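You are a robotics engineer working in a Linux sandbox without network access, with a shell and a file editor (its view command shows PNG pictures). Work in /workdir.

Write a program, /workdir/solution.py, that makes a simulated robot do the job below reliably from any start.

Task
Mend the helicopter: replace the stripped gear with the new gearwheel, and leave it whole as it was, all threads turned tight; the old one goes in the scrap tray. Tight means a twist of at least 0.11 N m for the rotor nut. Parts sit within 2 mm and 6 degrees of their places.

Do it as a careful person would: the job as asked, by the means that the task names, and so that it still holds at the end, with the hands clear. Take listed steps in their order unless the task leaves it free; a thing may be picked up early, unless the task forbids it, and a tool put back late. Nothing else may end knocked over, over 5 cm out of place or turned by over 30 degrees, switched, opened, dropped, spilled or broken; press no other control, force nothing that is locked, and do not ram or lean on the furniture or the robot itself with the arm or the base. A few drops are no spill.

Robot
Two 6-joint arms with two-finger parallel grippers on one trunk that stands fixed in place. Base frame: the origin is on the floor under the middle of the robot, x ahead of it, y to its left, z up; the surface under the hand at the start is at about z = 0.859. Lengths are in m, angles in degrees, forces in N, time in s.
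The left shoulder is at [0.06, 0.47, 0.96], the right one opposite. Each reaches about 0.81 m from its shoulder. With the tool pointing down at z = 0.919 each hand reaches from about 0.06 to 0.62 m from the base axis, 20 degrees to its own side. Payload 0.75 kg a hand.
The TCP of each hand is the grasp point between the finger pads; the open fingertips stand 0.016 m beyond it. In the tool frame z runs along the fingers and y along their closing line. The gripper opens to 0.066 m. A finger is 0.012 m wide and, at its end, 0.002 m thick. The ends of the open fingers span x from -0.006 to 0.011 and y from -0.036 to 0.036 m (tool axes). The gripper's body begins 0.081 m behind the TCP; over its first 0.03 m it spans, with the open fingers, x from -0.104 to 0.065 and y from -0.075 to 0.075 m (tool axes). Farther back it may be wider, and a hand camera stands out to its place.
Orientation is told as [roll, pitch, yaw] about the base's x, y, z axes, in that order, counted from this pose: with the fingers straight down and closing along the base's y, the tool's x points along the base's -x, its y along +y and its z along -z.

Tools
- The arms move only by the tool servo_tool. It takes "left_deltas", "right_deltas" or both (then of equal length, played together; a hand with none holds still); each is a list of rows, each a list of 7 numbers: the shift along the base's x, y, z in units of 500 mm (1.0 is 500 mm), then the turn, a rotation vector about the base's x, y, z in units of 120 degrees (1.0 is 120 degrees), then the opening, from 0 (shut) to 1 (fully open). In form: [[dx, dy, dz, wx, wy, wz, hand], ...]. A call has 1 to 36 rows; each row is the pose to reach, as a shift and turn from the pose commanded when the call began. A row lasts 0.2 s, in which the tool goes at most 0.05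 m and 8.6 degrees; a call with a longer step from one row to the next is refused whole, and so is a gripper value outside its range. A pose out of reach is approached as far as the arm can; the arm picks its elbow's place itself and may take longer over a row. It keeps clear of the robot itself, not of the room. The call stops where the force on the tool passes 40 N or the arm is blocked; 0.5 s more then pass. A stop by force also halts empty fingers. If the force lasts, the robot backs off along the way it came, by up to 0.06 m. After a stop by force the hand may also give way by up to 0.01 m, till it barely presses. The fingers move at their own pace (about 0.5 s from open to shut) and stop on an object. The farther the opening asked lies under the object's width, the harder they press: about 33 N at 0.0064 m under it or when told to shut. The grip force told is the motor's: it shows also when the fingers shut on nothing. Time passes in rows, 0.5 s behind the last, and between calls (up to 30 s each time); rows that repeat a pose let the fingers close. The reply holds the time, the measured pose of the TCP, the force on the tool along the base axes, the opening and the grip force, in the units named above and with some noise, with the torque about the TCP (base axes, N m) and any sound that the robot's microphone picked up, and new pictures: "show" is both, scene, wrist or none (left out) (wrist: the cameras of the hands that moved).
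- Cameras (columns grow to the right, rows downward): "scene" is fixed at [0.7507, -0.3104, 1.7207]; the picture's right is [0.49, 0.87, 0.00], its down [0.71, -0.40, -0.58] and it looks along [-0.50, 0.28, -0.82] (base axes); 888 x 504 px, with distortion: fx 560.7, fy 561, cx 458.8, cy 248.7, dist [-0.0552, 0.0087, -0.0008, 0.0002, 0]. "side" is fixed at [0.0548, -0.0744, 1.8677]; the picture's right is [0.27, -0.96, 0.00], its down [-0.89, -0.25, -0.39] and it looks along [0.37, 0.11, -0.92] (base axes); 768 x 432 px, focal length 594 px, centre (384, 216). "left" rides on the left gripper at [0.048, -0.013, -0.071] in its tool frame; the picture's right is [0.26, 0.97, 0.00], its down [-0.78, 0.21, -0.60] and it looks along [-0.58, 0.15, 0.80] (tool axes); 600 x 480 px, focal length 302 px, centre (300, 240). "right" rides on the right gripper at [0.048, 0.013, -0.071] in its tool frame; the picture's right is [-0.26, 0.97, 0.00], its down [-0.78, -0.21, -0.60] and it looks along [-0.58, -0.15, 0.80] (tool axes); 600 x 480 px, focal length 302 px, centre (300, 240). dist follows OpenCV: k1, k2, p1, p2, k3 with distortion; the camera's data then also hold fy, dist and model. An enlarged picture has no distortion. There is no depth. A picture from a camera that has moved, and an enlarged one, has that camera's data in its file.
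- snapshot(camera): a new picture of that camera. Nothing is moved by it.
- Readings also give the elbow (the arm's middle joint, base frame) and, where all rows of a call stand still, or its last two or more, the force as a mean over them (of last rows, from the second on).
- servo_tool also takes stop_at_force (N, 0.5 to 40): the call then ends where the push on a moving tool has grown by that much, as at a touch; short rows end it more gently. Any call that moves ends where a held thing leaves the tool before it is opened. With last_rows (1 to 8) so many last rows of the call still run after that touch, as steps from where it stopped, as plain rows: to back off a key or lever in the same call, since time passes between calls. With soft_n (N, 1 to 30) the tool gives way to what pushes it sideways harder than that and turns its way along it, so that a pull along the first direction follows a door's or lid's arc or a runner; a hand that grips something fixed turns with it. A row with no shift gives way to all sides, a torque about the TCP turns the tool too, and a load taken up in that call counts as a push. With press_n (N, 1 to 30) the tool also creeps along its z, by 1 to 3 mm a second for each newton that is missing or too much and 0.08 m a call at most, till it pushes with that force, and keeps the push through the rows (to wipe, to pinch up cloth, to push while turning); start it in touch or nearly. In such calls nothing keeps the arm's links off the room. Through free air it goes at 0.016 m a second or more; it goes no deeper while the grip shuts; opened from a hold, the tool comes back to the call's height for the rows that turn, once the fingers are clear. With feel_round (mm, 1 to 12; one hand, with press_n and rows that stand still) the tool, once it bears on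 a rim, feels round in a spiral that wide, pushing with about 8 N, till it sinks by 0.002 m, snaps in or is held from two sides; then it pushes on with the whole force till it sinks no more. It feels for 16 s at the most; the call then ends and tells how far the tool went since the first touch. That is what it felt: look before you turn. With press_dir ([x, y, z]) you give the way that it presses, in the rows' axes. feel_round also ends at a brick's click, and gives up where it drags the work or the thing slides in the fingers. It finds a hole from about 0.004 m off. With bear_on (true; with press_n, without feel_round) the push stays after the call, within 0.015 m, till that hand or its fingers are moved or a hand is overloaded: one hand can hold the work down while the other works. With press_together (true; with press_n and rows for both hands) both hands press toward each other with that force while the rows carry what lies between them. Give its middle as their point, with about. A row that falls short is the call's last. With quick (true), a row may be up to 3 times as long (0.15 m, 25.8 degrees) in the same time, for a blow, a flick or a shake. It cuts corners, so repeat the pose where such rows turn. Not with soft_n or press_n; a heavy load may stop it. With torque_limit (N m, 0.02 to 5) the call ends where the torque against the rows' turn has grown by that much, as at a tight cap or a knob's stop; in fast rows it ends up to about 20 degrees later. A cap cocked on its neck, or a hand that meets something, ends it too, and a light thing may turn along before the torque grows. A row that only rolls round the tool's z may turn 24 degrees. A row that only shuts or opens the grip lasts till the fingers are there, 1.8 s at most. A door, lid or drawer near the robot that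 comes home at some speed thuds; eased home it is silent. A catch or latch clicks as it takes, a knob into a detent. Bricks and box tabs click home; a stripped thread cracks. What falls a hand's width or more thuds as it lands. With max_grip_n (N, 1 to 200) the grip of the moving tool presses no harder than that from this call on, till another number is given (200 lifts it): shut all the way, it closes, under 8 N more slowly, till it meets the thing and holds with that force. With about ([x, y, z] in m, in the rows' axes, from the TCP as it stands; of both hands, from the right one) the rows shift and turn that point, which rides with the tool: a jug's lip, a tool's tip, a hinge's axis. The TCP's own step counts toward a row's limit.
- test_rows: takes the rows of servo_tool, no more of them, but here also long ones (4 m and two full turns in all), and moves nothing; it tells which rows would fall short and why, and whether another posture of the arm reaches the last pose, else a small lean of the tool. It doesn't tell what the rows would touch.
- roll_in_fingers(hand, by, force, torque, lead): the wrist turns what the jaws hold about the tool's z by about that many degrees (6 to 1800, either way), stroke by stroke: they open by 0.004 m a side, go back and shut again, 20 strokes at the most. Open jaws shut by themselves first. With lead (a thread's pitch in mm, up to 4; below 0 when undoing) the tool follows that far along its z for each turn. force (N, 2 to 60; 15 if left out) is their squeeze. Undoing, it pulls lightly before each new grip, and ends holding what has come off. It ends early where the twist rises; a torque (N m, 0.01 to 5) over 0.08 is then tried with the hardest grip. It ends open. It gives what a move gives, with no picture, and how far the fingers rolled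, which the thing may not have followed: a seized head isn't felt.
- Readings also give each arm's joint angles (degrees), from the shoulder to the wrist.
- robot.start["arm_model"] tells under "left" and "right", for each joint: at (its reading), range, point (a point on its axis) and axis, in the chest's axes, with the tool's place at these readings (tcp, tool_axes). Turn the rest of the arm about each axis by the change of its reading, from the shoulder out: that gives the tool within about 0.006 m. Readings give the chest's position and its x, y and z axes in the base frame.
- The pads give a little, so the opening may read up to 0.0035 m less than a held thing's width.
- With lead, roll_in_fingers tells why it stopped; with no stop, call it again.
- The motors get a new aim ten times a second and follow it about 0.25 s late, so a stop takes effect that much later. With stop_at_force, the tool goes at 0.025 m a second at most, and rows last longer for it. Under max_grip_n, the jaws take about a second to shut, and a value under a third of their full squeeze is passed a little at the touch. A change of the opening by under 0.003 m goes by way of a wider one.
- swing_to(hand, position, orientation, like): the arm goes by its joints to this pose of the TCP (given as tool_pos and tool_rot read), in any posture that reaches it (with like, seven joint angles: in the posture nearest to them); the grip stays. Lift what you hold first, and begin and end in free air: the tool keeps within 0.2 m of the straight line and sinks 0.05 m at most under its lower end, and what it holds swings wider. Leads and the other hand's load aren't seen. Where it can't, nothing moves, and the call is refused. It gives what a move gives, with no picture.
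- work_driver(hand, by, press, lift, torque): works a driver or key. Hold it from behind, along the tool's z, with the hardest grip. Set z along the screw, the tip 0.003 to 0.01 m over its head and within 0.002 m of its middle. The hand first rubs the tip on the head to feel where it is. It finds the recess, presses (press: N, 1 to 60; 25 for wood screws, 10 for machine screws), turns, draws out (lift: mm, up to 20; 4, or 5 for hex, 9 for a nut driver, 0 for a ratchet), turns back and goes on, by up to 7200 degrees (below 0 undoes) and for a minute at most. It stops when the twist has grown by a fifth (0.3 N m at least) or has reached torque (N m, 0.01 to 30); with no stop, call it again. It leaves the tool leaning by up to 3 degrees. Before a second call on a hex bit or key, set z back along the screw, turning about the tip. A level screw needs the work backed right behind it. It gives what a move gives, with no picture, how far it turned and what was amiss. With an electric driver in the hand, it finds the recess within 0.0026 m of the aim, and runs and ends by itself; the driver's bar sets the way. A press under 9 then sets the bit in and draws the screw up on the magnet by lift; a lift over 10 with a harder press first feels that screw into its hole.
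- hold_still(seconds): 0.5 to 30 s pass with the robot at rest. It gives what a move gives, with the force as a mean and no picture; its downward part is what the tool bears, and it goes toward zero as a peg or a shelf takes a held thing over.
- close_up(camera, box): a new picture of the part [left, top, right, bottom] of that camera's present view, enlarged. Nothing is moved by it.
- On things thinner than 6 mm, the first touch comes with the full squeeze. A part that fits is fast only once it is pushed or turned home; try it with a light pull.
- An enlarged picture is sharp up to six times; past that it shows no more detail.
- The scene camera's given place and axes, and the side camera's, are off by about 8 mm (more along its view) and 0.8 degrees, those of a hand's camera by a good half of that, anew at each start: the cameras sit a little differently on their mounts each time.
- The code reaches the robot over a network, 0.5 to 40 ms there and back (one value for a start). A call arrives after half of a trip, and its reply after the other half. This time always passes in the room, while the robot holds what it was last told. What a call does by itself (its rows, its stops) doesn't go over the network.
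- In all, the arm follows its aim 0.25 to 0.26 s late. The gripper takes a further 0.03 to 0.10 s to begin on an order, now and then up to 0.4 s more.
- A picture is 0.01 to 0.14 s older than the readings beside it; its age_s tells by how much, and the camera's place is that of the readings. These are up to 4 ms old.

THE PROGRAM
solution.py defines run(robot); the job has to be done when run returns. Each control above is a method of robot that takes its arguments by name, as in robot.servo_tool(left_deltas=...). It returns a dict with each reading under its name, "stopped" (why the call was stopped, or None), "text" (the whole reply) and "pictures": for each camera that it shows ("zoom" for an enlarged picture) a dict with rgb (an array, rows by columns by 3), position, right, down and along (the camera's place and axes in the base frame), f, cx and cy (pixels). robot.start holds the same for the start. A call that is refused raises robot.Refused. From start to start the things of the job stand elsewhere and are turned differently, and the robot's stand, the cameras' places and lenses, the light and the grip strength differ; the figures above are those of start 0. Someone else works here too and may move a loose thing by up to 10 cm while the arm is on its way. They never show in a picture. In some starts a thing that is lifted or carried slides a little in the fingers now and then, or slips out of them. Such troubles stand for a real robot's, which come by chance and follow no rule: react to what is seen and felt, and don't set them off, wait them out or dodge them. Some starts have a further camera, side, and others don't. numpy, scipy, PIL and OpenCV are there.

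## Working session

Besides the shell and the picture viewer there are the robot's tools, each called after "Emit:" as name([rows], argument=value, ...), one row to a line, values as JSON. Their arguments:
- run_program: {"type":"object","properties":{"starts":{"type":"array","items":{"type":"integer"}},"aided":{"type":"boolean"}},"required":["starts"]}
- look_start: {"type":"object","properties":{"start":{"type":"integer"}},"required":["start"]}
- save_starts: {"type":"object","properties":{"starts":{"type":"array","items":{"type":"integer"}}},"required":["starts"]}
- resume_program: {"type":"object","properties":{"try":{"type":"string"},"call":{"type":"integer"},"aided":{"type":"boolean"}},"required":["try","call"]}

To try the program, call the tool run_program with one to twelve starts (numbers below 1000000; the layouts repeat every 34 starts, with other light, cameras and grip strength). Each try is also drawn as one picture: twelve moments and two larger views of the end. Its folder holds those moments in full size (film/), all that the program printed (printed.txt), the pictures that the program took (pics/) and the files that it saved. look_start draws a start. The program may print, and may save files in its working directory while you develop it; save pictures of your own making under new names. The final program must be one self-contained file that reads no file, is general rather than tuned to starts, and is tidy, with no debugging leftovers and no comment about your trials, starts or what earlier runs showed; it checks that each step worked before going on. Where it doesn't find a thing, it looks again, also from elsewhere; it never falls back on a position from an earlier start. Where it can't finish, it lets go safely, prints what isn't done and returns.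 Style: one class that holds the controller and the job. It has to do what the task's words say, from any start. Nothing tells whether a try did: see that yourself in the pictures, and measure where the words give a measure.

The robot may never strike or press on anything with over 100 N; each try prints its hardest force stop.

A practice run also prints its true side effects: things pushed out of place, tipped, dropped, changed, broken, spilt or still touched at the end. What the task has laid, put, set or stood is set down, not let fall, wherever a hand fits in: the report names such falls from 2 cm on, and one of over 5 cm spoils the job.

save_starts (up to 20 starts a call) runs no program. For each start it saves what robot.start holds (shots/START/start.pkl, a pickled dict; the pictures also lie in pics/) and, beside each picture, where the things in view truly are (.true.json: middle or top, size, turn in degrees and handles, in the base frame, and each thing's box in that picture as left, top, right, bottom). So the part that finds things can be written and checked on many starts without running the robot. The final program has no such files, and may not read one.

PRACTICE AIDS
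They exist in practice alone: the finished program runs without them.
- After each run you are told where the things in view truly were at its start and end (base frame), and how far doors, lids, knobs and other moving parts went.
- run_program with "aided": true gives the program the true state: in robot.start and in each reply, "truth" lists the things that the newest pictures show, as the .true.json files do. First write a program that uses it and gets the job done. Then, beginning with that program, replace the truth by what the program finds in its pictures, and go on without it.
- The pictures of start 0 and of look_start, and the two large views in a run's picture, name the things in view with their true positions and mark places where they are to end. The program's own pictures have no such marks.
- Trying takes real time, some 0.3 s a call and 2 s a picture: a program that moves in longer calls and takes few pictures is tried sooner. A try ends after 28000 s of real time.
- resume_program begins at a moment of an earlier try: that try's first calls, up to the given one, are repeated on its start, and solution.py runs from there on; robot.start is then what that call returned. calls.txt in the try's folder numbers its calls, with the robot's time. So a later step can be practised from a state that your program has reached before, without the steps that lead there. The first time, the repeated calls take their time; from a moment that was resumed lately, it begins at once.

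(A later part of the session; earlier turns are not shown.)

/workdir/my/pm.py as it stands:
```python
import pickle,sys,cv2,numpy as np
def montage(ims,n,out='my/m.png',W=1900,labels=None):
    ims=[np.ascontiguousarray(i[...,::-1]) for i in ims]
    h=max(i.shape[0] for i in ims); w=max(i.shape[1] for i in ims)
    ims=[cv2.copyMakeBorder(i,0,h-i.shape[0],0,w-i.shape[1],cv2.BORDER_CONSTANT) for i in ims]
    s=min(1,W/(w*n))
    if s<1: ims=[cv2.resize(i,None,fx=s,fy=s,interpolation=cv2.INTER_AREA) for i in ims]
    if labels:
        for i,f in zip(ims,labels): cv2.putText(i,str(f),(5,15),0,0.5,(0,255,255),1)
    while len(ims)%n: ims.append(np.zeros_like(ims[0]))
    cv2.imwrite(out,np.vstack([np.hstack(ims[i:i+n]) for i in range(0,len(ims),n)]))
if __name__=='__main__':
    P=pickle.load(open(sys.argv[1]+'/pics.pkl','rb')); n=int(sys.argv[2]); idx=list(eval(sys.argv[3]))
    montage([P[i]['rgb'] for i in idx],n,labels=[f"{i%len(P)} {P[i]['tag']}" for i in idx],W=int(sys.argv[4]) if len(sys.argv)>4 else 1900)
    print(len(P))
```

Emit:
run_program(starts=[273,274,275,276,277,278,279,280,281,282,283,284])

```text
start 273: the program ran to its end; ended at 1099 s after 644 calls; force stops 0; side effects: none; picture: runs/045_start273/film.png
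truly, at the start (base frame, m): gearwheel middle [0.45, 0.387, 0.876], turned -20.0 degrees; bearing bridge middle [0.398, 0.12, 0.945], turned -90.0 degrees; swashplate middle [0.398, 0.12, 0.961], turned -90.0 degrees; rotor head middle [0.398, 0.12, 0.985], turned -90.0 degrees; rotor nut middle [0.398, 0.12, 1.006], turned -90.0 degrees; stripped gear middle [0.398, 0.12, 0.928], turned -90.0 degrees; scrap tray top [0.363, -0.265, 0.872], turned -90.0 degrees; model helicopter middle [0.398, 0.042, 0.938], turned -90.0 degrees; scrap tray middle [0.363, -0.265, 0.881], turned -90.0 degrees; nut driver middle [0.555, 0.27, 0.877], turned 180.0 degrees; speed controller board middle [0.59, 0.14, 0.882], turned -90.0 degrees; flight battery middle [0.615, 0.341, 0.883], turned 91.0 degrees; brass wool ball middle [0.57, -0.04, 0.888], turned -90.0 degrees
truly, at the end (base frame, m): gearwheel middle [0.386, 0.122, 0.928], turned -33.0 degrees; bearing bridge middle [0.386, 0.122, 0.945], turned -92.0 degrees; swashplate middle [0.386, 0.122, 0.961], turned -93.0 degrees; rotor head middle [0.386, 0.122, 0.985], turned -93.0 degrees; rotor nut middle [0.386, 0.122, 1.006], turned 108.0 degrees; stripped gear middle [0.357, -0.262, 0.88], turned -90.0 degrees; scrap tray top [0.363, -0.265, 0.872], turned -90.0 degrees; white battery plug middle [0.557, 0.56, 0.872], turned 179.0 degrees; white battery minus lead middle [0.559, 0.633, 0.872]; white battery plus lead middle [0.566, 0.633, 0.872]; flight battery middle [0.558, 0.729, 0.883], turned -91.0 degrees; scrap tray middle [0.363, -0.265, 0.881], turned -90.0 degrees; blue battery plug middle [0.61, 0.51, 0.872], turned 1.0 degrees; orange battery plug middle [0.631, 0.6, 0.872], turned -178.0 degrees;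 blue battery plus lead middle [0.603, 0.437, 0.872]; orange battery minus lead middle [0.629, 0.673, 0.872]
truly, parts that move: pitch stick turns from 0 (shut) to 27 (open) degrees: -0 at the start, -0 to -0 on the way, -0 at the end; roll gimbal turns from 0 (shut) to 25 (open) degrees: 0 at the start, 0 to 0 on the way, 0 at the end; tape measure hook slides from 0 (shut) to 50 (open) mm: -0 at the start, -0 to -0 on the way, -0 at the end; temperature dial turns from 0 (shut) to 240 (open) degrees: 0 at the start, 0 to 0 on the way, 0 at the end; throttle stick turns from -27 (shut) to 27 (open) degrees: -27 at the start, -27 to -27 on the way, -27 at the end; stop button slides from 0 (shut) to 2 (open) mm: -0 at the start, -0 to -0 on the way, -0 at the end; fume fan switch turns from -12 (shut) to 12 (open) degrees: -12 at the start, -12 to -12 on the way, -12 at the end; transmitter power switch turns from -12 (shut) to 12 (open) degrees: -12 at the start, -12 to -12 on the way, -12 at the end
The nut is tight at about 0.20 N m.
The helicopter is mended.

start 274: the program ran to its end; ended at 1231 s after 738 calls; force stops 0; side effects: none; picture: runs/045_start274/film.png
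truly, at the start (base frame, m): gearwheel middle [0.278, 0.238, 0.876], turned 64.0 degrees; bearing bridge middle [0.398, 0.07, 0.945], turned -90.0 degrees; swashplate middle [0.398, 0.07, 0.961], turned -90.0 degrees; rotor head middle [0.398, 0.07, 0.985], turned -90.0 degrees; rotor nut middle [0.398, 0.07, 1.006], turned -90.0 degrees; stripped gear middle [0.398, 0.07, 0.928], turned -90.0 degrees; scrap tray top [0.363, -0.315, 0.872], turned -90.0 degrees; model helicopter middle [0.398, -0.008, 0.938], turned -90.0 degrees; scrap tray middle [0.363, -0.315, 0.881], turned -90.0 degrees; nut driver middle [0.555, 0.22, 0.877], turned 180.0 degrees; brass wool ball middle [0.57, -0.09, 0.888], turned -90.0 degrees; speed controller board middle [0.59, 0.09, 0.882], turned -90.0 degrees; flight battery middle [0.615, 0.291, 0.883], turned 91.0 degrees; soldering iron stand middle [0.635, -0.09, 0.889], turned -90.0 degrees; blue battery plus lead middle [0.603, 0.387, 0.872]
truly, at the end (base frame, m): gearwheel middle [0.387, 0.075, 0.928], turned 24.0 degrees; bearing bridge middle [0.387, 0.075, 0.945], turned -98.0 degrees; swashplate middle [0.387, 0.075, 0.961], turned -98.0 degrees; rotor head middle [0.387, 0.075, 0.985], turned -98.0 degrees; rotor nut middle [0.387, 0.075, 1.006], turned 84.0 degrees; stripped gear middle [0.362, -0.315, 0.88], turned -150.0 degrees; scrap tray top [0.363, -0.315, 0.872], turned -90.0 degrees; scrap tray middle [0.363, -0.315, 0.881], turned -90.0 degrees; white battery plug middle [0.557, 0.51, 0.872], turned 179.0 degrees; blue battery plug middle [0.61, 0.46, 0.872], turned 1.0 degrees
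truly, parts that move: pitch stick turns from 0 (shut) to 27 (open) degrees: -0 at the start, -0 to -0 on the way, -0 at the end; roll gimbal turns from 0 (shut) to 25 (open) degrees: 0 at the start, 0 to 0 on the way, 0 at the end; throttle stick turns from -27 (shut) to 27 (open) degrees: -27 at the start, -27 to -27 on the way, -27 at the end; stop button slides from 0 (shut) to 2 (open) mm: -0 at the start, -0 to -0 on the way, -0 at the end; tape measure hook slides from 0 (shut) to 50 (open) mm: -0 at the start, -0 to -0 on the way, -0 at the end; drone battery socket turns from 0 (shut) to 25 (open) degrees: -0 at the start, -0 to -0 on the way, -0 at the end; rear left motor turns from 0 (shut) to 360 (open) degrees: -0 at the start, -0 to -0 on the way, -0 at the end; temperature dial turns from 0 (shut) to 240 (open) degrees: 0 at the start, 0 to 0 on the way, 0 at the end
Trying again: the new gear was not where it had been.
The nut is tight at about 0.19 N m.
The helicopter is mended.

start 275: the program ran to its end; ended at 1150 s after 681 calls; force stops 0; side effects: none; picture: runs/045_start275/film.png
truly, at the start (base frame, m): gearwheel middle [0.318, 0.236, 0.876], turned 133.0 degrees; bearing bridge middle [0.448, 0.12, 0.945], turned -90.0 degrees; swashplate middle [0.448, 0.12, 0.961], turned -90.0 degrees; rotor head middle [0.448, 0.12, 0.985], turned -90.0 degrees; rotor nut middle [0.448, 0.12, 1.006], turned -90.0 degrees; stripped gear middle [0.448, 0.12, 0.928], turned -90.0 degrees; scrap tray top [0.413, -0.265, 0.872], turned -90.0 degrees; model helicopter middle [0.448, 0.042, 0.938], turned -90.0 degrees; scrap tray middle [0.413, -0.265, 0.881], turned -90.0 degrees; nut driver middle [0.605, 0.27, 0.877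], turned 180.0 degrees; speed controller board middle [0.64, 0.14, 0.882], turned -90.0 degrees
truly, at the end (base frame, m): gearwheel middle [0.443, 0.129, 0.928], turned 153.0 degrees; bearing bridge middle [0.443, 0.129, 0.945], turned -87.0 degrees; swashplate middle [0.443, 0.13, 0.961], turned -87.0 degrees; rotor head middle [0.443, 0.129, 0.985], turned -87.0 degrees; rotor nut middle [0.443, 0.129, 1.006], turned 92.0 degrees; stripped gear middle [0.411, -0.264, 0.88], turned -149.0 degrees; scrap tray top [0.413, -0.265, 0.872], turned -90.0 degrees; white battery plug middle [0.607, 0.56, 0.872], turned 179.0 degrees; white battery minus lead middle [0.609, 0.633, 0.872]; white battery plus lead middle [0.616, 0.633, 0.872]; scrap tray middle [0.413, -0.265, 0.881], turned -90.0 degrees
truly, parts that move: pitch stick turns from 0 (shut) to 27 (open) degrees: -0 at the start, -0 to -0 on the way, -0 at the end; roll gimbal turns from 0 (shut) to 25 (open) degrees: 0 at the start, 0 to 0 on the way, 0 at the end; tape measure hook slides from 0 (shut) to 50 (open) mm: -0 at the start, -0 to -0 on the way, -0 at the end; rear left motor turns from 0 (shut) to 360 (open) degrees: -0 at the start, -0 to -0 on the way, -0 at the end; temperature dial turns from 0 (shut) to 240 (open) degrees: 0 at the start, 0 to 0 on the way, 0 at the end; throttle stick turns from -27 (shut) to 27 (open) degrees: -27 at the start, -27 to -27 on the way, -27 at the end; transmitter power switch turns from -12 (shut) to 12 (open) degrees: -12 at the start, -12 to -12 on the way, -12 at the end; soldering station switch turns from -12 (shut) to 12 (open) degrees: -12 at the start, -12 to -12 on the way, -12 at the end
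Trying again: the old gear slipped out of the fingers.
The nut is tight at about 0.20 N m.
The helicopter is mended.

start 276: the program ran to its end; ended at 1086 s after 648 calls; force stops 0; side effects: none; picture: runs/045_start276/film.png
truly, at the start (base frame, m): gearwheel middle [0.36, 0.47, 0.876], turned 41.0 degrees; bearing bridge middle [0.448, 0.27, 0.945], turned -90.0 degrees; swashplate middle [0.448, 0.27, 0.961], turned -90.0 degrees; rotor head middle [0.448, 0.27, 0.985], turned -90.0 degrees; rotor nut middle [0.448, 0.27, 1.006], turned -90.0 degrees; stripped gear middle [0.448, 0.27, 0.928], turned -90.0 degrees; scrap tray top [0.413, -0.115, 0.872], turned -90.0 degrees; model helicopter middle [0.448, 0.192, 0.938], turned -90.0 degrees
truly, at the end (base frame, m): gearwheel middle [0.44, 0.271, 0.928], turned 25.0 degrees; bearing bridge middle [0.441, 0.272, 0.945], turned -94.0 degrees; swashplate middle [0.44, 0.271, 0.961], turned -95.0 degrees; rotor head middle [0.44, 0.272, 0.985], turned -95.0 degrees; rotor nut middle [0.44, 0.272, 1.006], turned 104.0 degrees; stripped gear middle [0.414, -0.118, 0.88], turned -88.0 degrees; scrap tray top [0.413, -0.115, 0.872], turned -90.0 degrees; model helicopter middle [0.435, 0.194, 0.938], turned -94.0 degrees; nut driver middle [0.605, 0.42, 0.877], turned 180.0 degrees; white battery plug middle [0.607, 0.71, 0.872], turned 179.0 degrees
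truly, parts that move: pitch stick turns from 0 (shut) to 27 (open) degrees: -0 at the start, -0 to -0 on the way, -0 at the end; tape measure hook slides from 0 (shut) to 50 (open) mm: -0 at the start, -0 to -0 on the way, -0 at the end; temperature dial turns from 0 (shut) to 240 (open) degrees: 0 at the start, 0 to 0 on the way, 0 at the end; throttle stick turns from -27 (shut) to 27 (open) degrees: -27 at the start, -27 to -27 on the way, -27 at the end; transmitter power switch turns from -12 (shut) to 12 (open) degrees: -12 at the start, -12 to -12 on the way, -12 at the end; yaw gimbal turns from 0 (shut) to 25 (open) degrees: 0 at the start, 0 to 0 on the way, 0 at the end; roll gimbal turns from 0 (shut) to 25 (open) degrees: 0 at the start, 0 to 0 on the way, 0 at the end; fume fan switch turns from -12 (shut) to 12 (open) degrees: -12 at the start, -12 to -12 on the way, -12 at the end
The nut is tight at about 0.23 N m.
The helicopter is mended.

start 277: the program ran to its end; ended at 1099 s after 655 calls; force stops 0; side effects: none; picture: runs/045_start277/film.png
truly, at the start (base frame, m): gearwheel middle [0.441, 0.499, 0.876], turned -55.0 degrees; bearing bridge middle [0.448, 0.27, 0.945], turned -90.0 degrees; swashplate middle [0.448, 0.27, 0.961], turned -90.0 degrees; rotor head middle [0.448, 0.27, 0.985], turned -90.0 degrees; rotor nut middle [0.448, 0.27, 1.006], turned -90.0 degrees; stripped gear middle [0.448, 0.27, 0.928], turned -90.0 degrees; scrap tray top [0.413, -0.115, 0.872], turned -90.0 degrees; model helicopter middle [0.448, 0.192, 0.938], turned -90.0 degrees
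truly, at the end (base frame, m): gearwheel middle [0.441, 0.274, 0.928], turned -92.0 degrees; bearing bridge middle [0.441, 0.274, 0.945], turned -90.0 degrees; swashplate middle [0.441, 0.274, 0.961], turned -90.0 degrees; rotor head middle [0.441, 0.274, 0.985], turned -91.0 degrees; rotor nut middle [0.441, 0.274, 1.006], turned 104.0 degrees; stripped gear middle [0.413, -0.122, 0.88], turned -148.0 degrees; scrap tray top [0.413, -0.115, 0.872], turned -90.0 degrees; model helicopter middle [0.44, 0.196, 0.938], turned -90.0 degrees; nut driver middle [0.605, 0.42, 0.877], turned 180.0 degrees; white battery plug middle [0.607, 0.71, 0.872], turned 179.0 degrees; blue battery plus lead middle [0.653, 0.587, 0.872]
truly, parts that move: pitch stick turns from 0 (shut) to 27 (open) degrees: -0 at the start, -0 to -0 on the way, -0 at the end; tape measure hook slides from 0 (shut) to 50 (open) mm: -0 at the start, -0 to -0 on the way, -0 at the end; throttle stick turns from -27 (shut) to 27 (open) degrees: -27 at the start, -27 to -27 on the way, -27 at the end; temperature dial turns from 0 (shut) to 240 (open) degrees: 0 at the start, 0 to 0 on the way, 0 at the end; roll gimbal turns from 0 (shut) to 25 (open) degrees: 0 at the start, 0 to 0 on the way, 0 at the end; transmitter power switch turns from -12 (shut) to 12 (open) degrees: -12 at the start, -12 to -12 on the way, -12 at the end; charge current dial turns from 0 (shut) to 240 (open) degrees: 0 at the start, 0 to 0 on the way, 0 at the end; yaw gimbal turns from 0 (shut) to 25 (open) degrees: 0 at the start, 0 to 0 on the way, 0 at the end
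The nut is tight at about 0.22 N m.
The helicopter is mended.

start 278: the program ran to its end; ended at 1304 s after 690 calls; force stops 0; side effects: none; picture: runs/045_start278/film.png
truly, at the start (base frame, m): gearwheel middle [0.282, 0.431, 0.876], turned 80.0 degrees; bearing bridge middle [0.398, 0.22, 0.945], turned -90.0 degrees; swashplate middle [0.398, 0.22, 0.961], turned -90.0 degrees; rotor head middle [0.398, 0.22, 0.985], turned -90.0 degrees; rotor nut middle [0.398, 0.22, 1.006], turned -90.0 degrees; stripped gear middle [0.398, 0.22, 0.928], turned -90.0 degrees; scrap tray top [0.363, -0.165, 0.872], turned -90.0 degrees; model helicopter middle [0.398, 0.142, 0.938], turned -90.0 degrees; nut driver middle [0.555, 0.37, 0.877], turned 180.0 degrees; flight battery middle [0.615, 0.441, 0.883], turned 91.0 degrees; blue battery plus lead middle [0.603, 0.537, 0.872]; blue battery minus lead middle [0.611, 0.537, 0.872]; white battery plug middle [0.557, 0.66, 0.872], turned 179.0 degrees; blue battery plug middle [0.61, 0.61, 0.872], turned 1.0 degrees; speed controller board middle [0.59, 0.24, 0.882], turned -90.0 degrees; scrap tray middle [0.363, -0.165, 0.881], turned -90.0 degrees
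truly, at the end (base frame, m): gearwheel middle [0.391, 0.222, 0.928], turned 31.0 degrees; bearing bridge middle [0.391, 0.222, 0.945], turned -89.0 degrees; swashplate middle [0.391, 0.222, 0.961], turned -88.0 degrees; rotor head middle [0.392, 0.566, 0.883], turned 91.0 degrees; rotor nut middle [0.463, 0.465, 0.874], turned 13.0 degrees; stripped gear middle [0.362, -0.163, 0.88], turned -90.0 degrees; scrap tray top [0.363, -0.165, 0.872], turned -90.0 degrees; white battery plug middle [0.557, 0.66, 0.872], turned 179.0 degrees; white battery minus lead middle [0.559, 0.733, 0.872]; blue battery plus lead middle [0.603, 0.537, 0.872]; white battery plus lead middle [0.566, 0.733, 0.872]; nut driver middle [0.555, 0.37, 0.877], turned 180.0 degrees; blue battery plug middle [0.61, 0.61, 0.872], turned 1.0 degrees; blue battery minus lead middle [0.611, 0.537, 0.872]; model helicopter middle [0.393, 0.145, 0.938], turned -88.0 degrees; flight battery middle [0.615, 0.441, 0.883], turned 91.0 degrees
truly, parts that move: throttle stick turns from -27 (shut) to 27 (open) degrees: -27 at the start, -27 to -27 on the way, -27 at the end; pitch stick turns from 0 (shut) to 27 (open) degrees: -0 at the start, -0 to -0 on the way, -0 at the end; tape measure hook slides from 0 (shut) to 50 (open) mm: -0 at the start, -0 to -0 on the way, -0 at the end; temperature dial turns from 0 (shut) to 240 (open) degrees: 0 at the start, 0 to 0 on the way, 0 at the end; transmitter power switch turns from -12 (shut) to 12 (open) degrees: -12 at the start, -12 to -12 on the way, -12 at the end; roll gimbal turns from 0 (shut) to 25 (open) degrees: 0 at the start, 0 to 0 on the way, 0 at the end; charge current dial turns from 0 (shut) to 240 (open) degrees: 0 at the start, 0 to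 0 on the way, 0 at the end; fume fan switch turns from -12 (shut) to 12 (open) degrees: -12 at the start, -12 to -12 on the way, -12 at the end
Trying again: the swashplate slipped out of the fingers.
Trying again: the swashplate slipped out of the fingers.
Trying again: the swashplate does not sit right.
Trying again: the swashplate does not sit right.
Trying again: the swashplate does not sit right.
Trying again: the swashplate does not sit right.
Trying again: the swashplate does not sit right.
Trying again: the swashplate does not sit right.
Trying again: the swashplate does not sit right.
Trying again: the swashplate does not sit right.
Trying again: the swashplate does not sit right.
Stopped: it went wrong again and again. Not done: mount the swashplate; mount the rotor head; start the nut; tighten the nut; see that all parts sit right.

start 279: the program ran to its end; ended at 1166 s after 684 calls; force stops 0; side effects: none; picture: runs/045_start279/film.png
truly, at the start (base frame, m): gearwheel middle [0.333, 0.234, 0.876], turned 158.0 degrees; bearing bridge middle [0.448, 0.12, 0.945], turned -90.0 degrees; swashplate middle [0.448, 0.12, 0.961], turned -90.0 degrees; rotor head middle [0.448, 0.12, 0.985], turned -90.0 degrees; rotor nut middle [0.448, 0.12, 1.006], turned -90.0 degrees; stripped gear middle [0.448, 0.12, 0.928], turned -90.0 degrees; scrap tray top [0.413, -0.265, 0.872], turned -90.0 degrees; model helicopter middle [0.448, 0.042, 0.938], turned -90.0 degrees; scrap tray middle [0.413, -0.265, 0.881], turned -90.0 degrees; brass wool ball middle [0.62, -0.04, 0.888], turned -90.0 degrees
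truly, at the end (base frame, m): gearwheel middle [0.434, 0.12, 0.928], turned 149.0 degrees; bearing bridge middle [0.435, 0.119, 0.945], turned -90.0 degrees; swashplate middle [0.434, 0.119, 0.961], turned -90.0 degrees; rotor head middle [0.434, 0.12, 0.985], turned -91.0 degrees; rotor nut middle [0.434, 0.12, 1.006], turned 111.0 degrees; stripped gear middle [0.411, -0.265, 0.88], turned -149.0 degrees; scrap tray top [0.413, -0.265, 0.872], turned -90.0 degrees; white battery plug middle [0.607, 0.56, 0.872], turned 179.0 degrees; white battery minus lead middle [0.609, 0.633, 0.872]; white battery plus lead middle [0.616, 0.633, 0.872]; scrap tray middle [0.413, -0.265, 0.881], turned -90.0 degrees
truly, parts that move: pitch stick turns from 0 (shut) to 27 (open) degrees: -0 at the start, -0 to -0 on the way, -0 at the end; roll gimbal turns from 0 (shut) to 25 (open) degrees: 0 at the start, 0 to 0 on the way, 0 at the end; tape measure hook slides from 0 (shut) to 50 (open) mm: -0 at the start, -0 to -0 on the way, -0 at the end; rear left motor turns from 0 (shut) to 360 (open) degrees: -0 at the start, -0 to -0 on the way, -0 at the end; temperature dial turns from 0 (shut) to 240 (open) degrees: 0 at the start, 0 to 0 on the way, 0 at the end; throttle stick turns from -27 (shut) to 27 (open) degrees: -27 at the start, -27 to -27 on the way, -27 at the end; transmitter power switch turns from -12 (shut) to 12 (open) degrees: -12 at the start, -12 to -12 on the way, -12 at the end; yaw gimbal turns from 0 (shut) to 25 (open) degrees: 0 at the start, 0 to 0 on the way, 0 at the end
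The nut is tight at about 0.22 N m.
The helicopter is mended.

start 280: the program ran to its end; ended at 1221 s after 704 calls; force stops 0; side effects: none; picture: runs/045_start280/film.png
truly, at the start (base frame, m): gearwheel middle [0.371, 0.293, 0.876], turned -142.0 degrees; bearing bridge middle [0.398, 0.07, 0.945], turned -90.0 degrees; swashplate middle [0.398, 0.07, 0.961], turned -90.0 degrees; rotor head middle [0.398, 0.07, 0.985], turned -90.0 degrees; rotor nut middle [0.398, 0.07, 1.006], turned -90.0 degrees; stripped gear middle [0.398, 0.07, 0.928], turned -90.0 degrees; scrap tray top [0.363, -0.315, 0.872], turned -90.0 degrees; model helicopter middle [0.398, -0.008, 0.938], turned -90.0 degrees; scrap tray middle [0.363, -0.315, 0.881], turned -90.0 degrees; nut driver middle [0.555, 0.22, 0.877], turned 180.0 degrees; brass wool ball middle [0.57, -0.09, 0.888], turned -90.0 degrees; speed controller board middle [0.59, 0.09, 0.882], turned -90.0 degrees; flight battery middle [0.615, 0.291, 0.883], turned 91.0 degrees
truly, at the end (base frame, m): gearwheel middle [0.399, 0.082, 0.928], turned -154.0 degrees; bearing bridge middle [0.399, 0.082, 0.945], turned -95.0 degrees; swashplate middle [0.399, 0.082, 0.961], turned -95.0 degrees; rotor head middle [0.399, 0.082, 0.985], turned -96.0 degrees; rotor nut middle [0.399, 0.082, 1.006], turned 126.0 degrees; stripped gear middle [0.363, -0.319, 0.88], turned -151.0 degrees; scrap tray top [0.363, -0.315, 0.872], turned -90.0 degrees; white battery minus lead middle [0.559, 0.583, 0.872]; white battery plug middle [0.557, 0.509, 0.872], turned 179.0 degrees; white battery plus lead middle [0.566, 0.583, 0.872]; flight battery middle [0.558, 0.679, 0.883], turned -91.0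 degrees; scrap tray middle [0.363, -0.315, 0.881], turned -90.0 degrees; tape measure hook middle [0.517, 0.834, 0.881], slid to -0.0 (shut 0.0, open 0.05); orange battery minus lead middle [0.629, 0.623, 0.872]; blue battery plug middle [0.61, 0.46, 0.872], turned 1.0 degrees; orange battery plug middle [0.631, 0.55, 0.872], turned -178.0 degrees
truly, parts that move: tape measure hook slides from 0 (shut) to 50 (open) mm: -0 at the start, -0 to -0 on the way, -0 at the end; pitch stick turns from 0 (shut) to 27 (open) degrees: -0 at the start, -0 to -0 on the way, -0 at the end; roll gimbal turns from 0 (shut) to 25 (open) degrees: 0 at the start, 0 to 0 on the way, 0 at the end; rear left motor turns from 0 (shut) to 360 (open) degrees: -0 at the start, -0 to -0 on the way, -0 at the end; temperature dial turns from 0 (shut) to 240 (open) degrees: 0 at the start, 0 to 0 on the way, 0 at the end; soldering station switch turns from -12 (shut) to 12 (open) degrees: -12 at the start, -12 to -12 on the way, -12 at the end; throttle stick turns from -27 (shut) to 27 (open) degrees: -27 at the start, -27 to -27 on the way, -27 at the end; transmitter power switch turns from -12 (shut) to 12 (open) degrees: -12 at the start, -12 to -12 on the way, -12 at the end
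The nut is tight at about 0.18 N m.
The helicopter is mended.

start 281: the program ran to its end; ended at 1142 s after 669 calls; force stops 0; side effects: none; picture: runs/045_start281/film.png
truly, at the start (base frame, m): gearwheel middle [0.431, 0.344, 0.876], turned 110.0 degrees; bearing bridge middle [0.398, 0.07, 0.945], turned -90.0 degrees; swashplate middle [0.398, 0.07, 0.961], turned -90.0 degrees; rotor head middle [0.398, 0.07, 0.985], turned -90.0 degrees; rotor nut middle [0.398, 0.07, 1.006], turned -90.0 degrees; stripped gear middle [0.398, 0.07, 0.928], turned -90.0 degrees; scrap tray top [0.363, -0.315, 0.872], turned -90.0 degrees; model helicopter middle [0.398, -0.008, 0.938], turned -90.0 degrees; scrap tray middle [0.363, -0.315, 0.881], turned -90.0 degrees; nut driver middle [0.555, 0.22, 0.877], turned 180.0 degrees; speed controller board middle [0.59, 0.09, 0.882], turned -90.0 degrees; flight battery middle [0.615, 0.291, 0.883], turned 91.0 degrees
truly, at the end (base frame, m): gearwheel middle [0.391, 0.078, 0.928], turned 85.0 degrees; bearing bridge middle [0.39, 0.078, 0.945], turned -94.0 degrees; swashplate middle [0.39, 0.078, 0.961], turned -95.0 degrees; rotor head middle [0.39, 0.078, 0.985], turned -95.0 degrees; rotor nut middle [0.391, 0.078, 1.006], turned 84.0 degrees; stripped gear middle [0.365, -0.321, 0.88], turned -147.0 degrees; scrap tray top [0.363, -0.315, 0.872], turned -90.0 degrees; white battery minus lead middle [0.559, 0.583, 0.872]; white battery plug middle [0.557, 0.51, 0.872], turned 179.0 degrees; white battery plus lead middle [0.566, 0.583, 0.872]; flight battery middle [0.558, 0.679, 0.883], turned -91.0 degrees; scrap tray middle [0.363, -0.315, 0.881], turned -90.0 degrees;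 tape measure hook middle [0.517, 0.834, 0.881], slid to -0.0 (shut 0.0, open 0.05); orange battery minus lead middle [0.629, 0.623, 0.872]; orange battery plug middle [0.631, 0.55, 0.872], turned -178.0 degrees; blue battery plug middle [0.61, 0.46, 0.872], turned 1.0 degrees
truly, parts that move: tape measure hook slides from 0 (shut) to 50 (open) mm: -0 at the start, -0 to -0 on the way, -0 at the end; pitch stick turns from 0 (shut) to 27 (open) degrees: -0 at the start, -0 to -0 on the way, -0 at the end; roll gimbal turns from 0 (shut) to 25 (open) degrees: 0 at the start, 0 to 0 on the way, 0 at the end; rear left motor turns from 0 (shut) to 360 (open) degrees: -0 at the start, -0 to -0 on the way, -0 at the end; throttle stick turns from -27 (shut) to 27 (open) degrees: -27 at the start, -27 to -27 on the way, -27 at the end; soldering station switch turns from -12 (shut) to 12 (open) degrees: -12 at the start, -12 to -12 on the way, -12 at the end; temperature dial turns from 0 (shut) to 240 (open) degrees: 0 at the start, 0 to 0 on the way, 0 at the end; transmitter power switch turns from -12 (shut) to 12 (open) degrees: -12 at the start, -12 to -12 on the way, -12 at the end
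The nut is tight at about 0.19 N m.
The helicopter is mended.

start 282: the program ran to its end; ended at 1237 s after 716 calls; force stops 0; side effects: none; picture: runs/045_start282/film.png
truly, at the start (base frame, m): gearwheel middle [0.322, 0.199, 0.876], turned 179.0 degrees; bearing bridge middle [0.448, 0.12, 0.945], turned -90.0 degrees; swashplate middle [0.448, 0.12, 0.961], turned -90.0 degrees; rotor head middle [0.448, 0.12, 0.985], turned -90.0 degrees; rotor nut middle [0.448, 0.12, 1.006], turned -90.0 degrees; stripped gear middle [0.448, 0.12, 0.928], turned -90.0 degrees; scrap tray top [0.413, -0.265, 0.872], turned -90.0 degrees; model helicopter middle [0.448, 0.042, 0.938], turned -90.0 degrees; scrap tray middle [0.413, -0.265, 0.881], turned -90.0 degrees; nut driver middle [0.605, 0.27, 0.877], turned 180.0 degrees; speed controller board middle [0.64, 0.14, 0.882], turned -90.0 degrees
truly, at the end (base frame, m): gearwheel middle [0.441, 0.123, 0.928], turned -152.0 degrees; bearing bridge middle [0.441, 0.123, 0.945], turned -93.0 degrees; swashplate middle [0.441, 0.123, 0.961], turned -93.0 degrees; rotor head middle [0.441, 0.123, 0.985], turned -93.0 degrees; rotor nut middle [0.441, 0.123, 1.006], turned 131.0 degrees; stripped gear middle [0.416, -0.27, 0.88], turned -148.0 degrees; scrap tray top [0.413, -0.265, 0.872], turned -90.0 degrees; white battery plug middle [0.607, 0.56, 0.872], turned 179.0 degrees; white battery minus lead middle [0.609, 0.633, 0.872]; white battery plus lead middle [0.616, 0.633, 0.872]; flight battery middle [0.608, 0.729, 0.883], turned -91.0 degrees; scrap tray middle [0.413, -0.265, 0.881], turned -90.0 degrees
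truly, parts that move: pitch stick turns from 0 (shut) to 27 (open) degrees: -0 at the start, -0 to -0 on the way, -0 at the end; roll gimbal turns from 0 (shut) to 25 (open) degrees: 0 at the start, 0 to 0 on the way, 0 at the end; tape measure hook slides from 0 (shut) to 50 (open) mm: -0 at the start, -0 to -0 on the way, -0 at the end; rear left motor turns from 0 (shut) to 360 (open) degrees: -0 at the start, -0 to -0 on the way, -0 at the end; throttle stick turns from -27 (shut) to 27 (open) degrees: -27 at the start, -27 to -27 on the way, -27 at the end; temperature dial turns from 0 (shut) to 240 (open) degrees: 0 at the start, 0 to 0 on the way, 0 at the end; transmitter power switch turns from -12 (shut) to 12 (open) degrees: -12 at the start, -12 to -12 on the way, -12 at the end; yaw gimbal turns from 0 (shut) to 25 (open) degrees: 0 at the start, 0 to 0 on the way, 0 at the end
Trying again: the bridge was not where it had been.
The nut is tight at about 0.24 N m.
The helicopter is mended.

start 283: the program ran to its end; ended at 1251 s after 729 calls; force stops 0; side effects: none; picture: runs/045_start283/film.png
truly, at the start (base frame, m): gearwheel middle [0.333, 0.252, 0.876], turned 39.0 degrees; bearing bridge middle [0.448, 0.12, 0.945], turned -90.0 degrees; swashplate middle [0.448, 0.12, 0.961], turned -90.0 degrees; rotor head middle [0.448, 0.12, 0.985], turned -90.0 degrees; rotor nut middle [0.448, 0.12, 1.006], turned -90.0 degrees; stripped gear middle [0.448, 0.12, 0.928], turned -90.0 degrees; scrap tray top [0.413, -0.265, 0.872], turned -90.0 degrees; model helicopter middle [0.448, 0.042, 0.938], turned -90.0 degrees; scrap tray middle [0.413, -0.265, 0.881], turned -90.0 degrees; nut driver middle [0.605, 0.27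, 0.877], turned 180.0 degrees
truly, at the end (base frame, m): gearwheel middle [0.445, 0.119, 0.928], turned 30.0 degrees; bearing bridge middle [0.445, 0.119, 0.945], turned -92.0 degrees; swashplate middle [0.445, 0.12, 0.961], turned -92.0 degrees; rotor head middle [0.445, 0.119, 0.985], turned -92.0 degrees; rotor nut middle [0.445, 0.12, 1.006], turned -15.0 degrees; stripped gear middle [0.412, -0.262, 0.88], turned -150.0 degrees; scrap tray top [0.413, -0.265, 0.872], turned -90.0 degrees; white battery plug middle [0.607, 0.56, 0.872], turned 179.0 degrees; scrap tray middle [0.413, -0.265, 0.881], turned -90.0 degrees
truly, parts that move: pitch stick turns from 0 (shut) to 27 (open) degrees: -0 at the start, -0 to -0 on the way, -0 at the end; roll gimbal turns from 0 (shut) to 25 (open) degrees: 0 at the start, 0 to 0 on the way, 0 at the end; tape measure hook slides from 0 (shut) to 50 (open) mm: -0 at the start, -0 to -0 on the way, -0 at the end; rear left motor turns from 0 (shut) to 360 (open) degrees: -0 at the start, -0 to -0 on the way, -0 at the end; temperature dial turns from 0 (shut) to 240 (open) degrees: 0 at the start, 0 to 0 on the way, 0 at the end; throttle stick turns from -27 (shut) to 27 (open) degrees: -27 at the start, -27 to -27 on the way, -27 at the end; transmitter power switch turns from -12 (shut) to 12 (open) degrees: -12 at the start, -12 to -12 on the way, -12 at the end; yaw gimbal turns from 0 (shut) to 25 (open) degrees: 0 at the start, 0 to 0 on the way, 0 at the end
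Trying again: the new gear was not where it had been.
The nut is tight at about 0.22 N m.
The helicopter is mended.

start 284: the program ran to its end; ended at 1203 s after 730 calls; force stops 0; side effects: none; picture: runs/045_start284/film.png
truly, at the start (base frame, m): gearwheel middle [0.313, 0.32, 0.876], turned 41.0 degrees; bearing bridge middle [0.398, 0.12, 0.945], turned -90.0 degrees; swashplate middle [0.398, 0.12, 0.961], turned -90.0 degrees; rotor head middle [0.398, 0.12, 0.985], turned -90.0 degrees; rotor nut middle [0.398, 0.12, 1.006], turned -90.0 degrees; stripped gear middle [0.398, 0.12, 0.928], turned -90.0 degrees; scrap tray top [0.363, -0.265, 0.872], turned -90.0 degrees; model helicopter middle [0.398, 0.042, 0.938], turned -90.0 degrees; scrap tray middle [0.363, -0.265, 0.881], turned -90.0 degrees; nut driver middle [0.555, 0.27, 0.877], turned 180.0 degrees; flight battery middle [0.615, 0.341, 0.883], turned 91.0 degrees; speed controller board middle [0.59, 0.14, 0.882], turned -90.0 degrees; blue battery plus lead middle [0.603, 0.437, 0.872]; blue battery minus lead middle [0.611, 0.437, 0.872]
truly, at the end (base frame, m): gearwheel middle [0.395, 0.122, 0.928], turned 26.0 degrees; bearing bridge middle [0.395, 0.122, 0.945], turned -94.0 degrees; swashplate middle [0.395, 0.122, 0.961], turned -95.0 degrees; rotor head middle [0.395, 0.122, 0.985], turned -95.0 degrees; rotor nut middle [0.395, 0.122, 1.006], turned 150.0 degrees; stripped gear middle [0.361, -0.262, 0.88], turned -94.0 degrees; scrap tray top [0.363, -0.265, 0.872], turned -90.0 degrees; scrap tray middle [0.363, -0.265, 0.881], turned -90.0 degrees; blue battery plus lead middle [0.603, 0.437, 0.872]; blue battery minus lead middle [0.611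, 0.437, 0.872]; orange battery minus lead middle [0.629, 0.673, 0.872]
truly, parts that move: pitch stick turns from 0 (shut) to 27 (open) degrees: -0 at the start, -0 to -0 on the way, -0 at the end; roll gimbal turns from 0 (shut) to 25 (open) degrees: 0 at the start, 0 to 0 on the way, 0 at the end; throttle stick turns from -27 (shut) to 27 (open) degrees: -27 at the start, -27 to -27 on the way, -27 at the end; tape measure hook slides from 0 (shut) to 50 (open) mm: -0 at the start, -0 to -0 on the way, -0 at the end; temperature dial turns from 0 (shut) to 240 (open) degrees: 0 at the start, 0 to 0 on the way, 0 at the end; transmitter power switch turns from -12 (shut) to 12 (open) degrees: -12 at the start, -12 to -12 on the way, -12 at the end; yaw gimbal turns from 0 (shut) to 25 (open) degrees: 0 at the start, 0 to 0 on the way, 0 at the end; stop button slides from 0 (shut) to 2 (open) mm: -0 at the start, -0 to -0 on the way, -0 at the end
The nut is tight at about 0.20 N m.
The helicopter is mended.
```

```bash
cd /workdir; cat my/pv.py; ls runs/045_start278 ; ls runs/045_start278/pics | grep -v json | wc -l;  ls runs/045_start278/pics | grep -v json | tail -70 | tr '\n' ' '; tail -60 runs/045_start278/calls.txt | cut -c1-200
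```

```text
import sys,glob,os,cv2
sys.path.insert(0,'/workdir/my')
from pm import montage
d,n,a,b=sys.argv[1],int(sys.argv[2]),int(sys.argv[3]),int(sys.argv[4]); kinds=sys.argv[5].split(',') if len(sys.argv)>5 else None
fs=[f for f in sorted(glob.glob(d+'/pics/*.png')) if a<=int(os.path.basename(f)[:3])<=b and (not kinds or os.path.basename(f)[4:-4] in kinds)]
montage([cv2.imread(f)[...,::-1] for f in fs],n,out='/workdir/my/m.png',labels=[os.path.basename(f) for f in fs]); print(len(fs))
calls.txt
film
film.png
pics
printed.txt
solution.py
182
503_left.png 504_zoom.png 506_left.png 507_zoom.png 514_left.png 522_left.png 523_zoom.png 526_left.png 528_left.png 535_left.png 536_zoom.png 538_left.png 539_zoom.png 546_left.png 552_left.png 553_zoom.png 556_left.png 558_left.png 568_left.png 569_zoom.png 571_left.png 572_zoom.png 578_left.png 586_left.png 587_zoom.png 590_left.png 592_left.png 602_left.png 603_zoom.png 605_left.png 606_zoom.png 612_left.png 618_left.png 619_zoom.png 622_left.png 624_left.png 632_left.png 633_zoom.png 635_left.png 636_zoom.png 642_left.png 650_left.png 651_zoom.png 654_left.png 656_left.png 664_left.png 665_zoom.png 667_left.png 668_zoom.png 675_left.png 681_left.png 682_zoom.png 685_left.png 687_left.png 695_left.png 696_zoom.png 698_left.png 699_zoom.png 706_left.png 712_left.png 713_zoom.png 716_left.png 718_left.png 728_left.png 729_zoom.png 731_left.png 732_zoom.png 740_left.png 748_left.png 749_zoom.png 631 1187.9 s servo_tool
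632 1189.8 s servo_tool
633 1193.2 s servo_tool
634 1194.5 s servo_tool
635 1194.5 s snapshot
636 1195.2 s close_up
637 1197.2 s servo_tool
638 1197.2 s snapshot
639 1197.8 s close_up
640 1203.4 s servo_tool
641 1205.0 s servo_tool
642 1206.3 s servo_tool
643 1209.7 s servo_tool
644 1213.0 s servo_tool
645 1215.8 s servo_tool
646 1215.8 s snapshot
647 1218.1 s servo_tool
648 1222.4 s servo_tool
649 1223.6 s servo_tool
650 1225.1 s servo_tool
651 1227.5 s servo_tool
652 1227.5 s snapshot
653 1228.6 s close_up
654 1230.0 s servo_tool
655 1232.2 s servo_tool
656 1232.2 s snapshot
657 1236.2 s servo_tool
658 1236.3 s snapshot
659 1240.5 s servo_tool
660 1242.2 s servo_tool
661 1245.2 s servo_tool
662 1246.3 s servo_tool
663 1248.2 s servo_tool
664 1250.2 s servo_tool
665 1253.5 s servo_tool
666 1254.9 s servo_tool
667 1254.9 s snapshot
668 1255.5 s close_up
669 1257.5 s servo_tool
670 1257.5 s snapshot
671 1258.1 s close_up
672 1263.5 s servo_tool
673 1265.2 s servo_tool
674 1267.0 s servo_tool
675 1268.3 s servo_tool
676 1271.9 s servo_tool
677 1275.0 s servo_tool
678 1278.0 s servo_tool
679 1278.0 s snapshot
680 1280.1 s servo_tool
681 1284.3 s servo_tool
682 1286.6 s servo_tool
683 1290.8 s servo_tool
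684 1291.9 s servo_tool
685 1293.4 s servo_tool
686 1295.8 s servo_tool
687 1295.8 s snapshot
688 1296.9 s close_up
689 1302.1 s servo_tool
690 1304.1 s servo_tool
```

View /workdir/runs/045_start278/film.png

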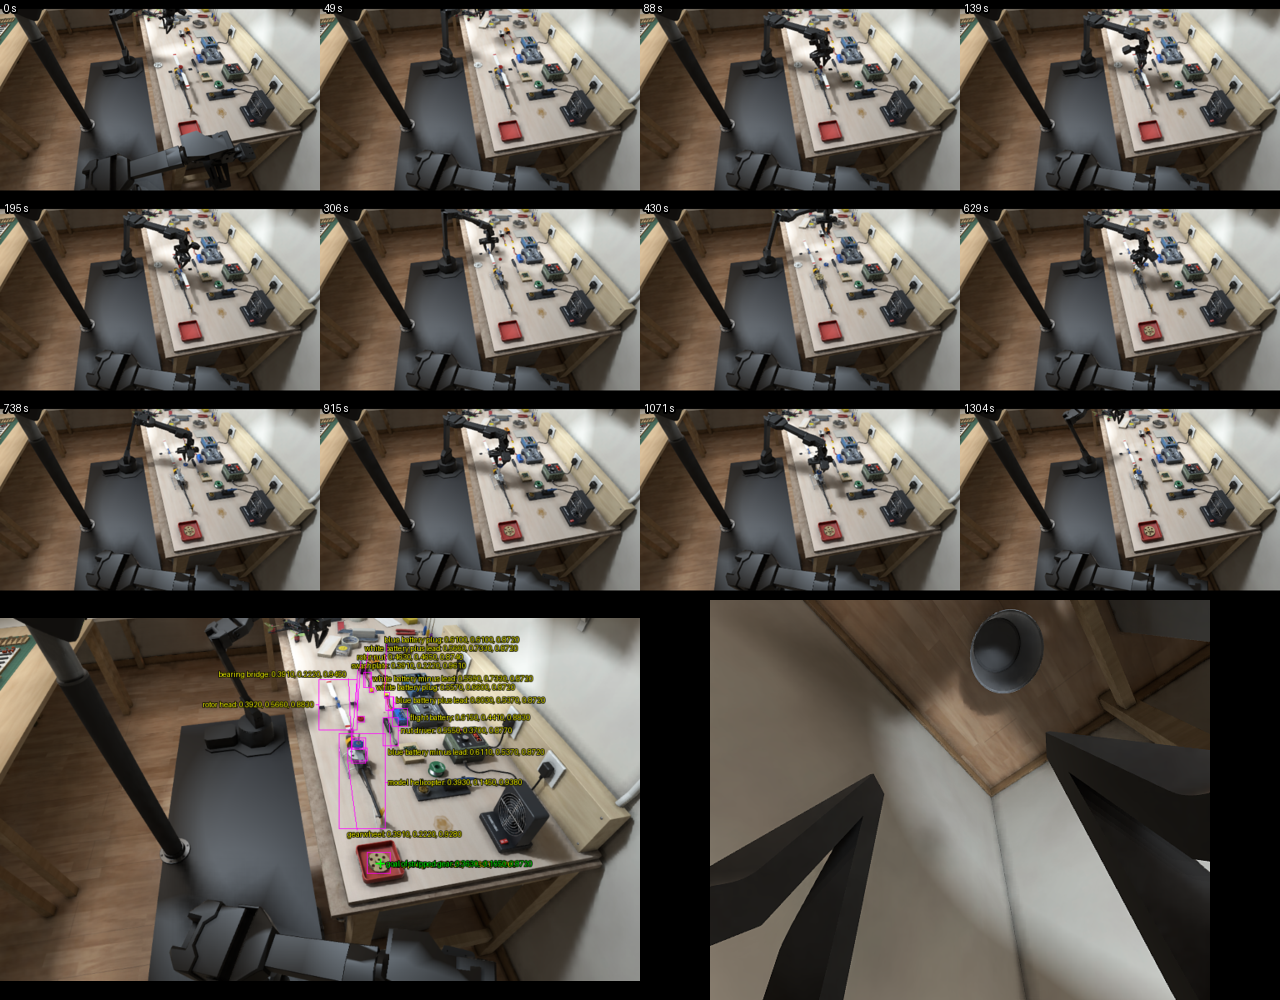

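```bash
cd /workdir/my; ls ../runs/045_start278/pics | grep -v json | sed -n 75,115p | tr '\n' ' '; python3 pv.py ../runs/045_start278 4 420 556
```

```text
352_zoom.png 355_right.png 361_right.png 364_right.png 366_right.png 370_left.png 372_left.png 381_left.png 382_zoom.png 384_left.png 385_zoom.png 396_left.png 402_left.png 403_zoom.png 407_left.png 409_left.png 417_left.png 418_zoom.png 421_left.png 422_zoom.png 429_left.png 435_left.png 436_zoom.png 439_left.png 441_left.png 456_left.png 458_left.png 461_left.png 463_left.png 471_left.png 472_zoom.png 474_left.png 475_zoom.png 481_left.png 490_left.png 491_zoom.png 494_left.png 496_left.png 503_left.png 504_zoom.png 506_left.png 37
```

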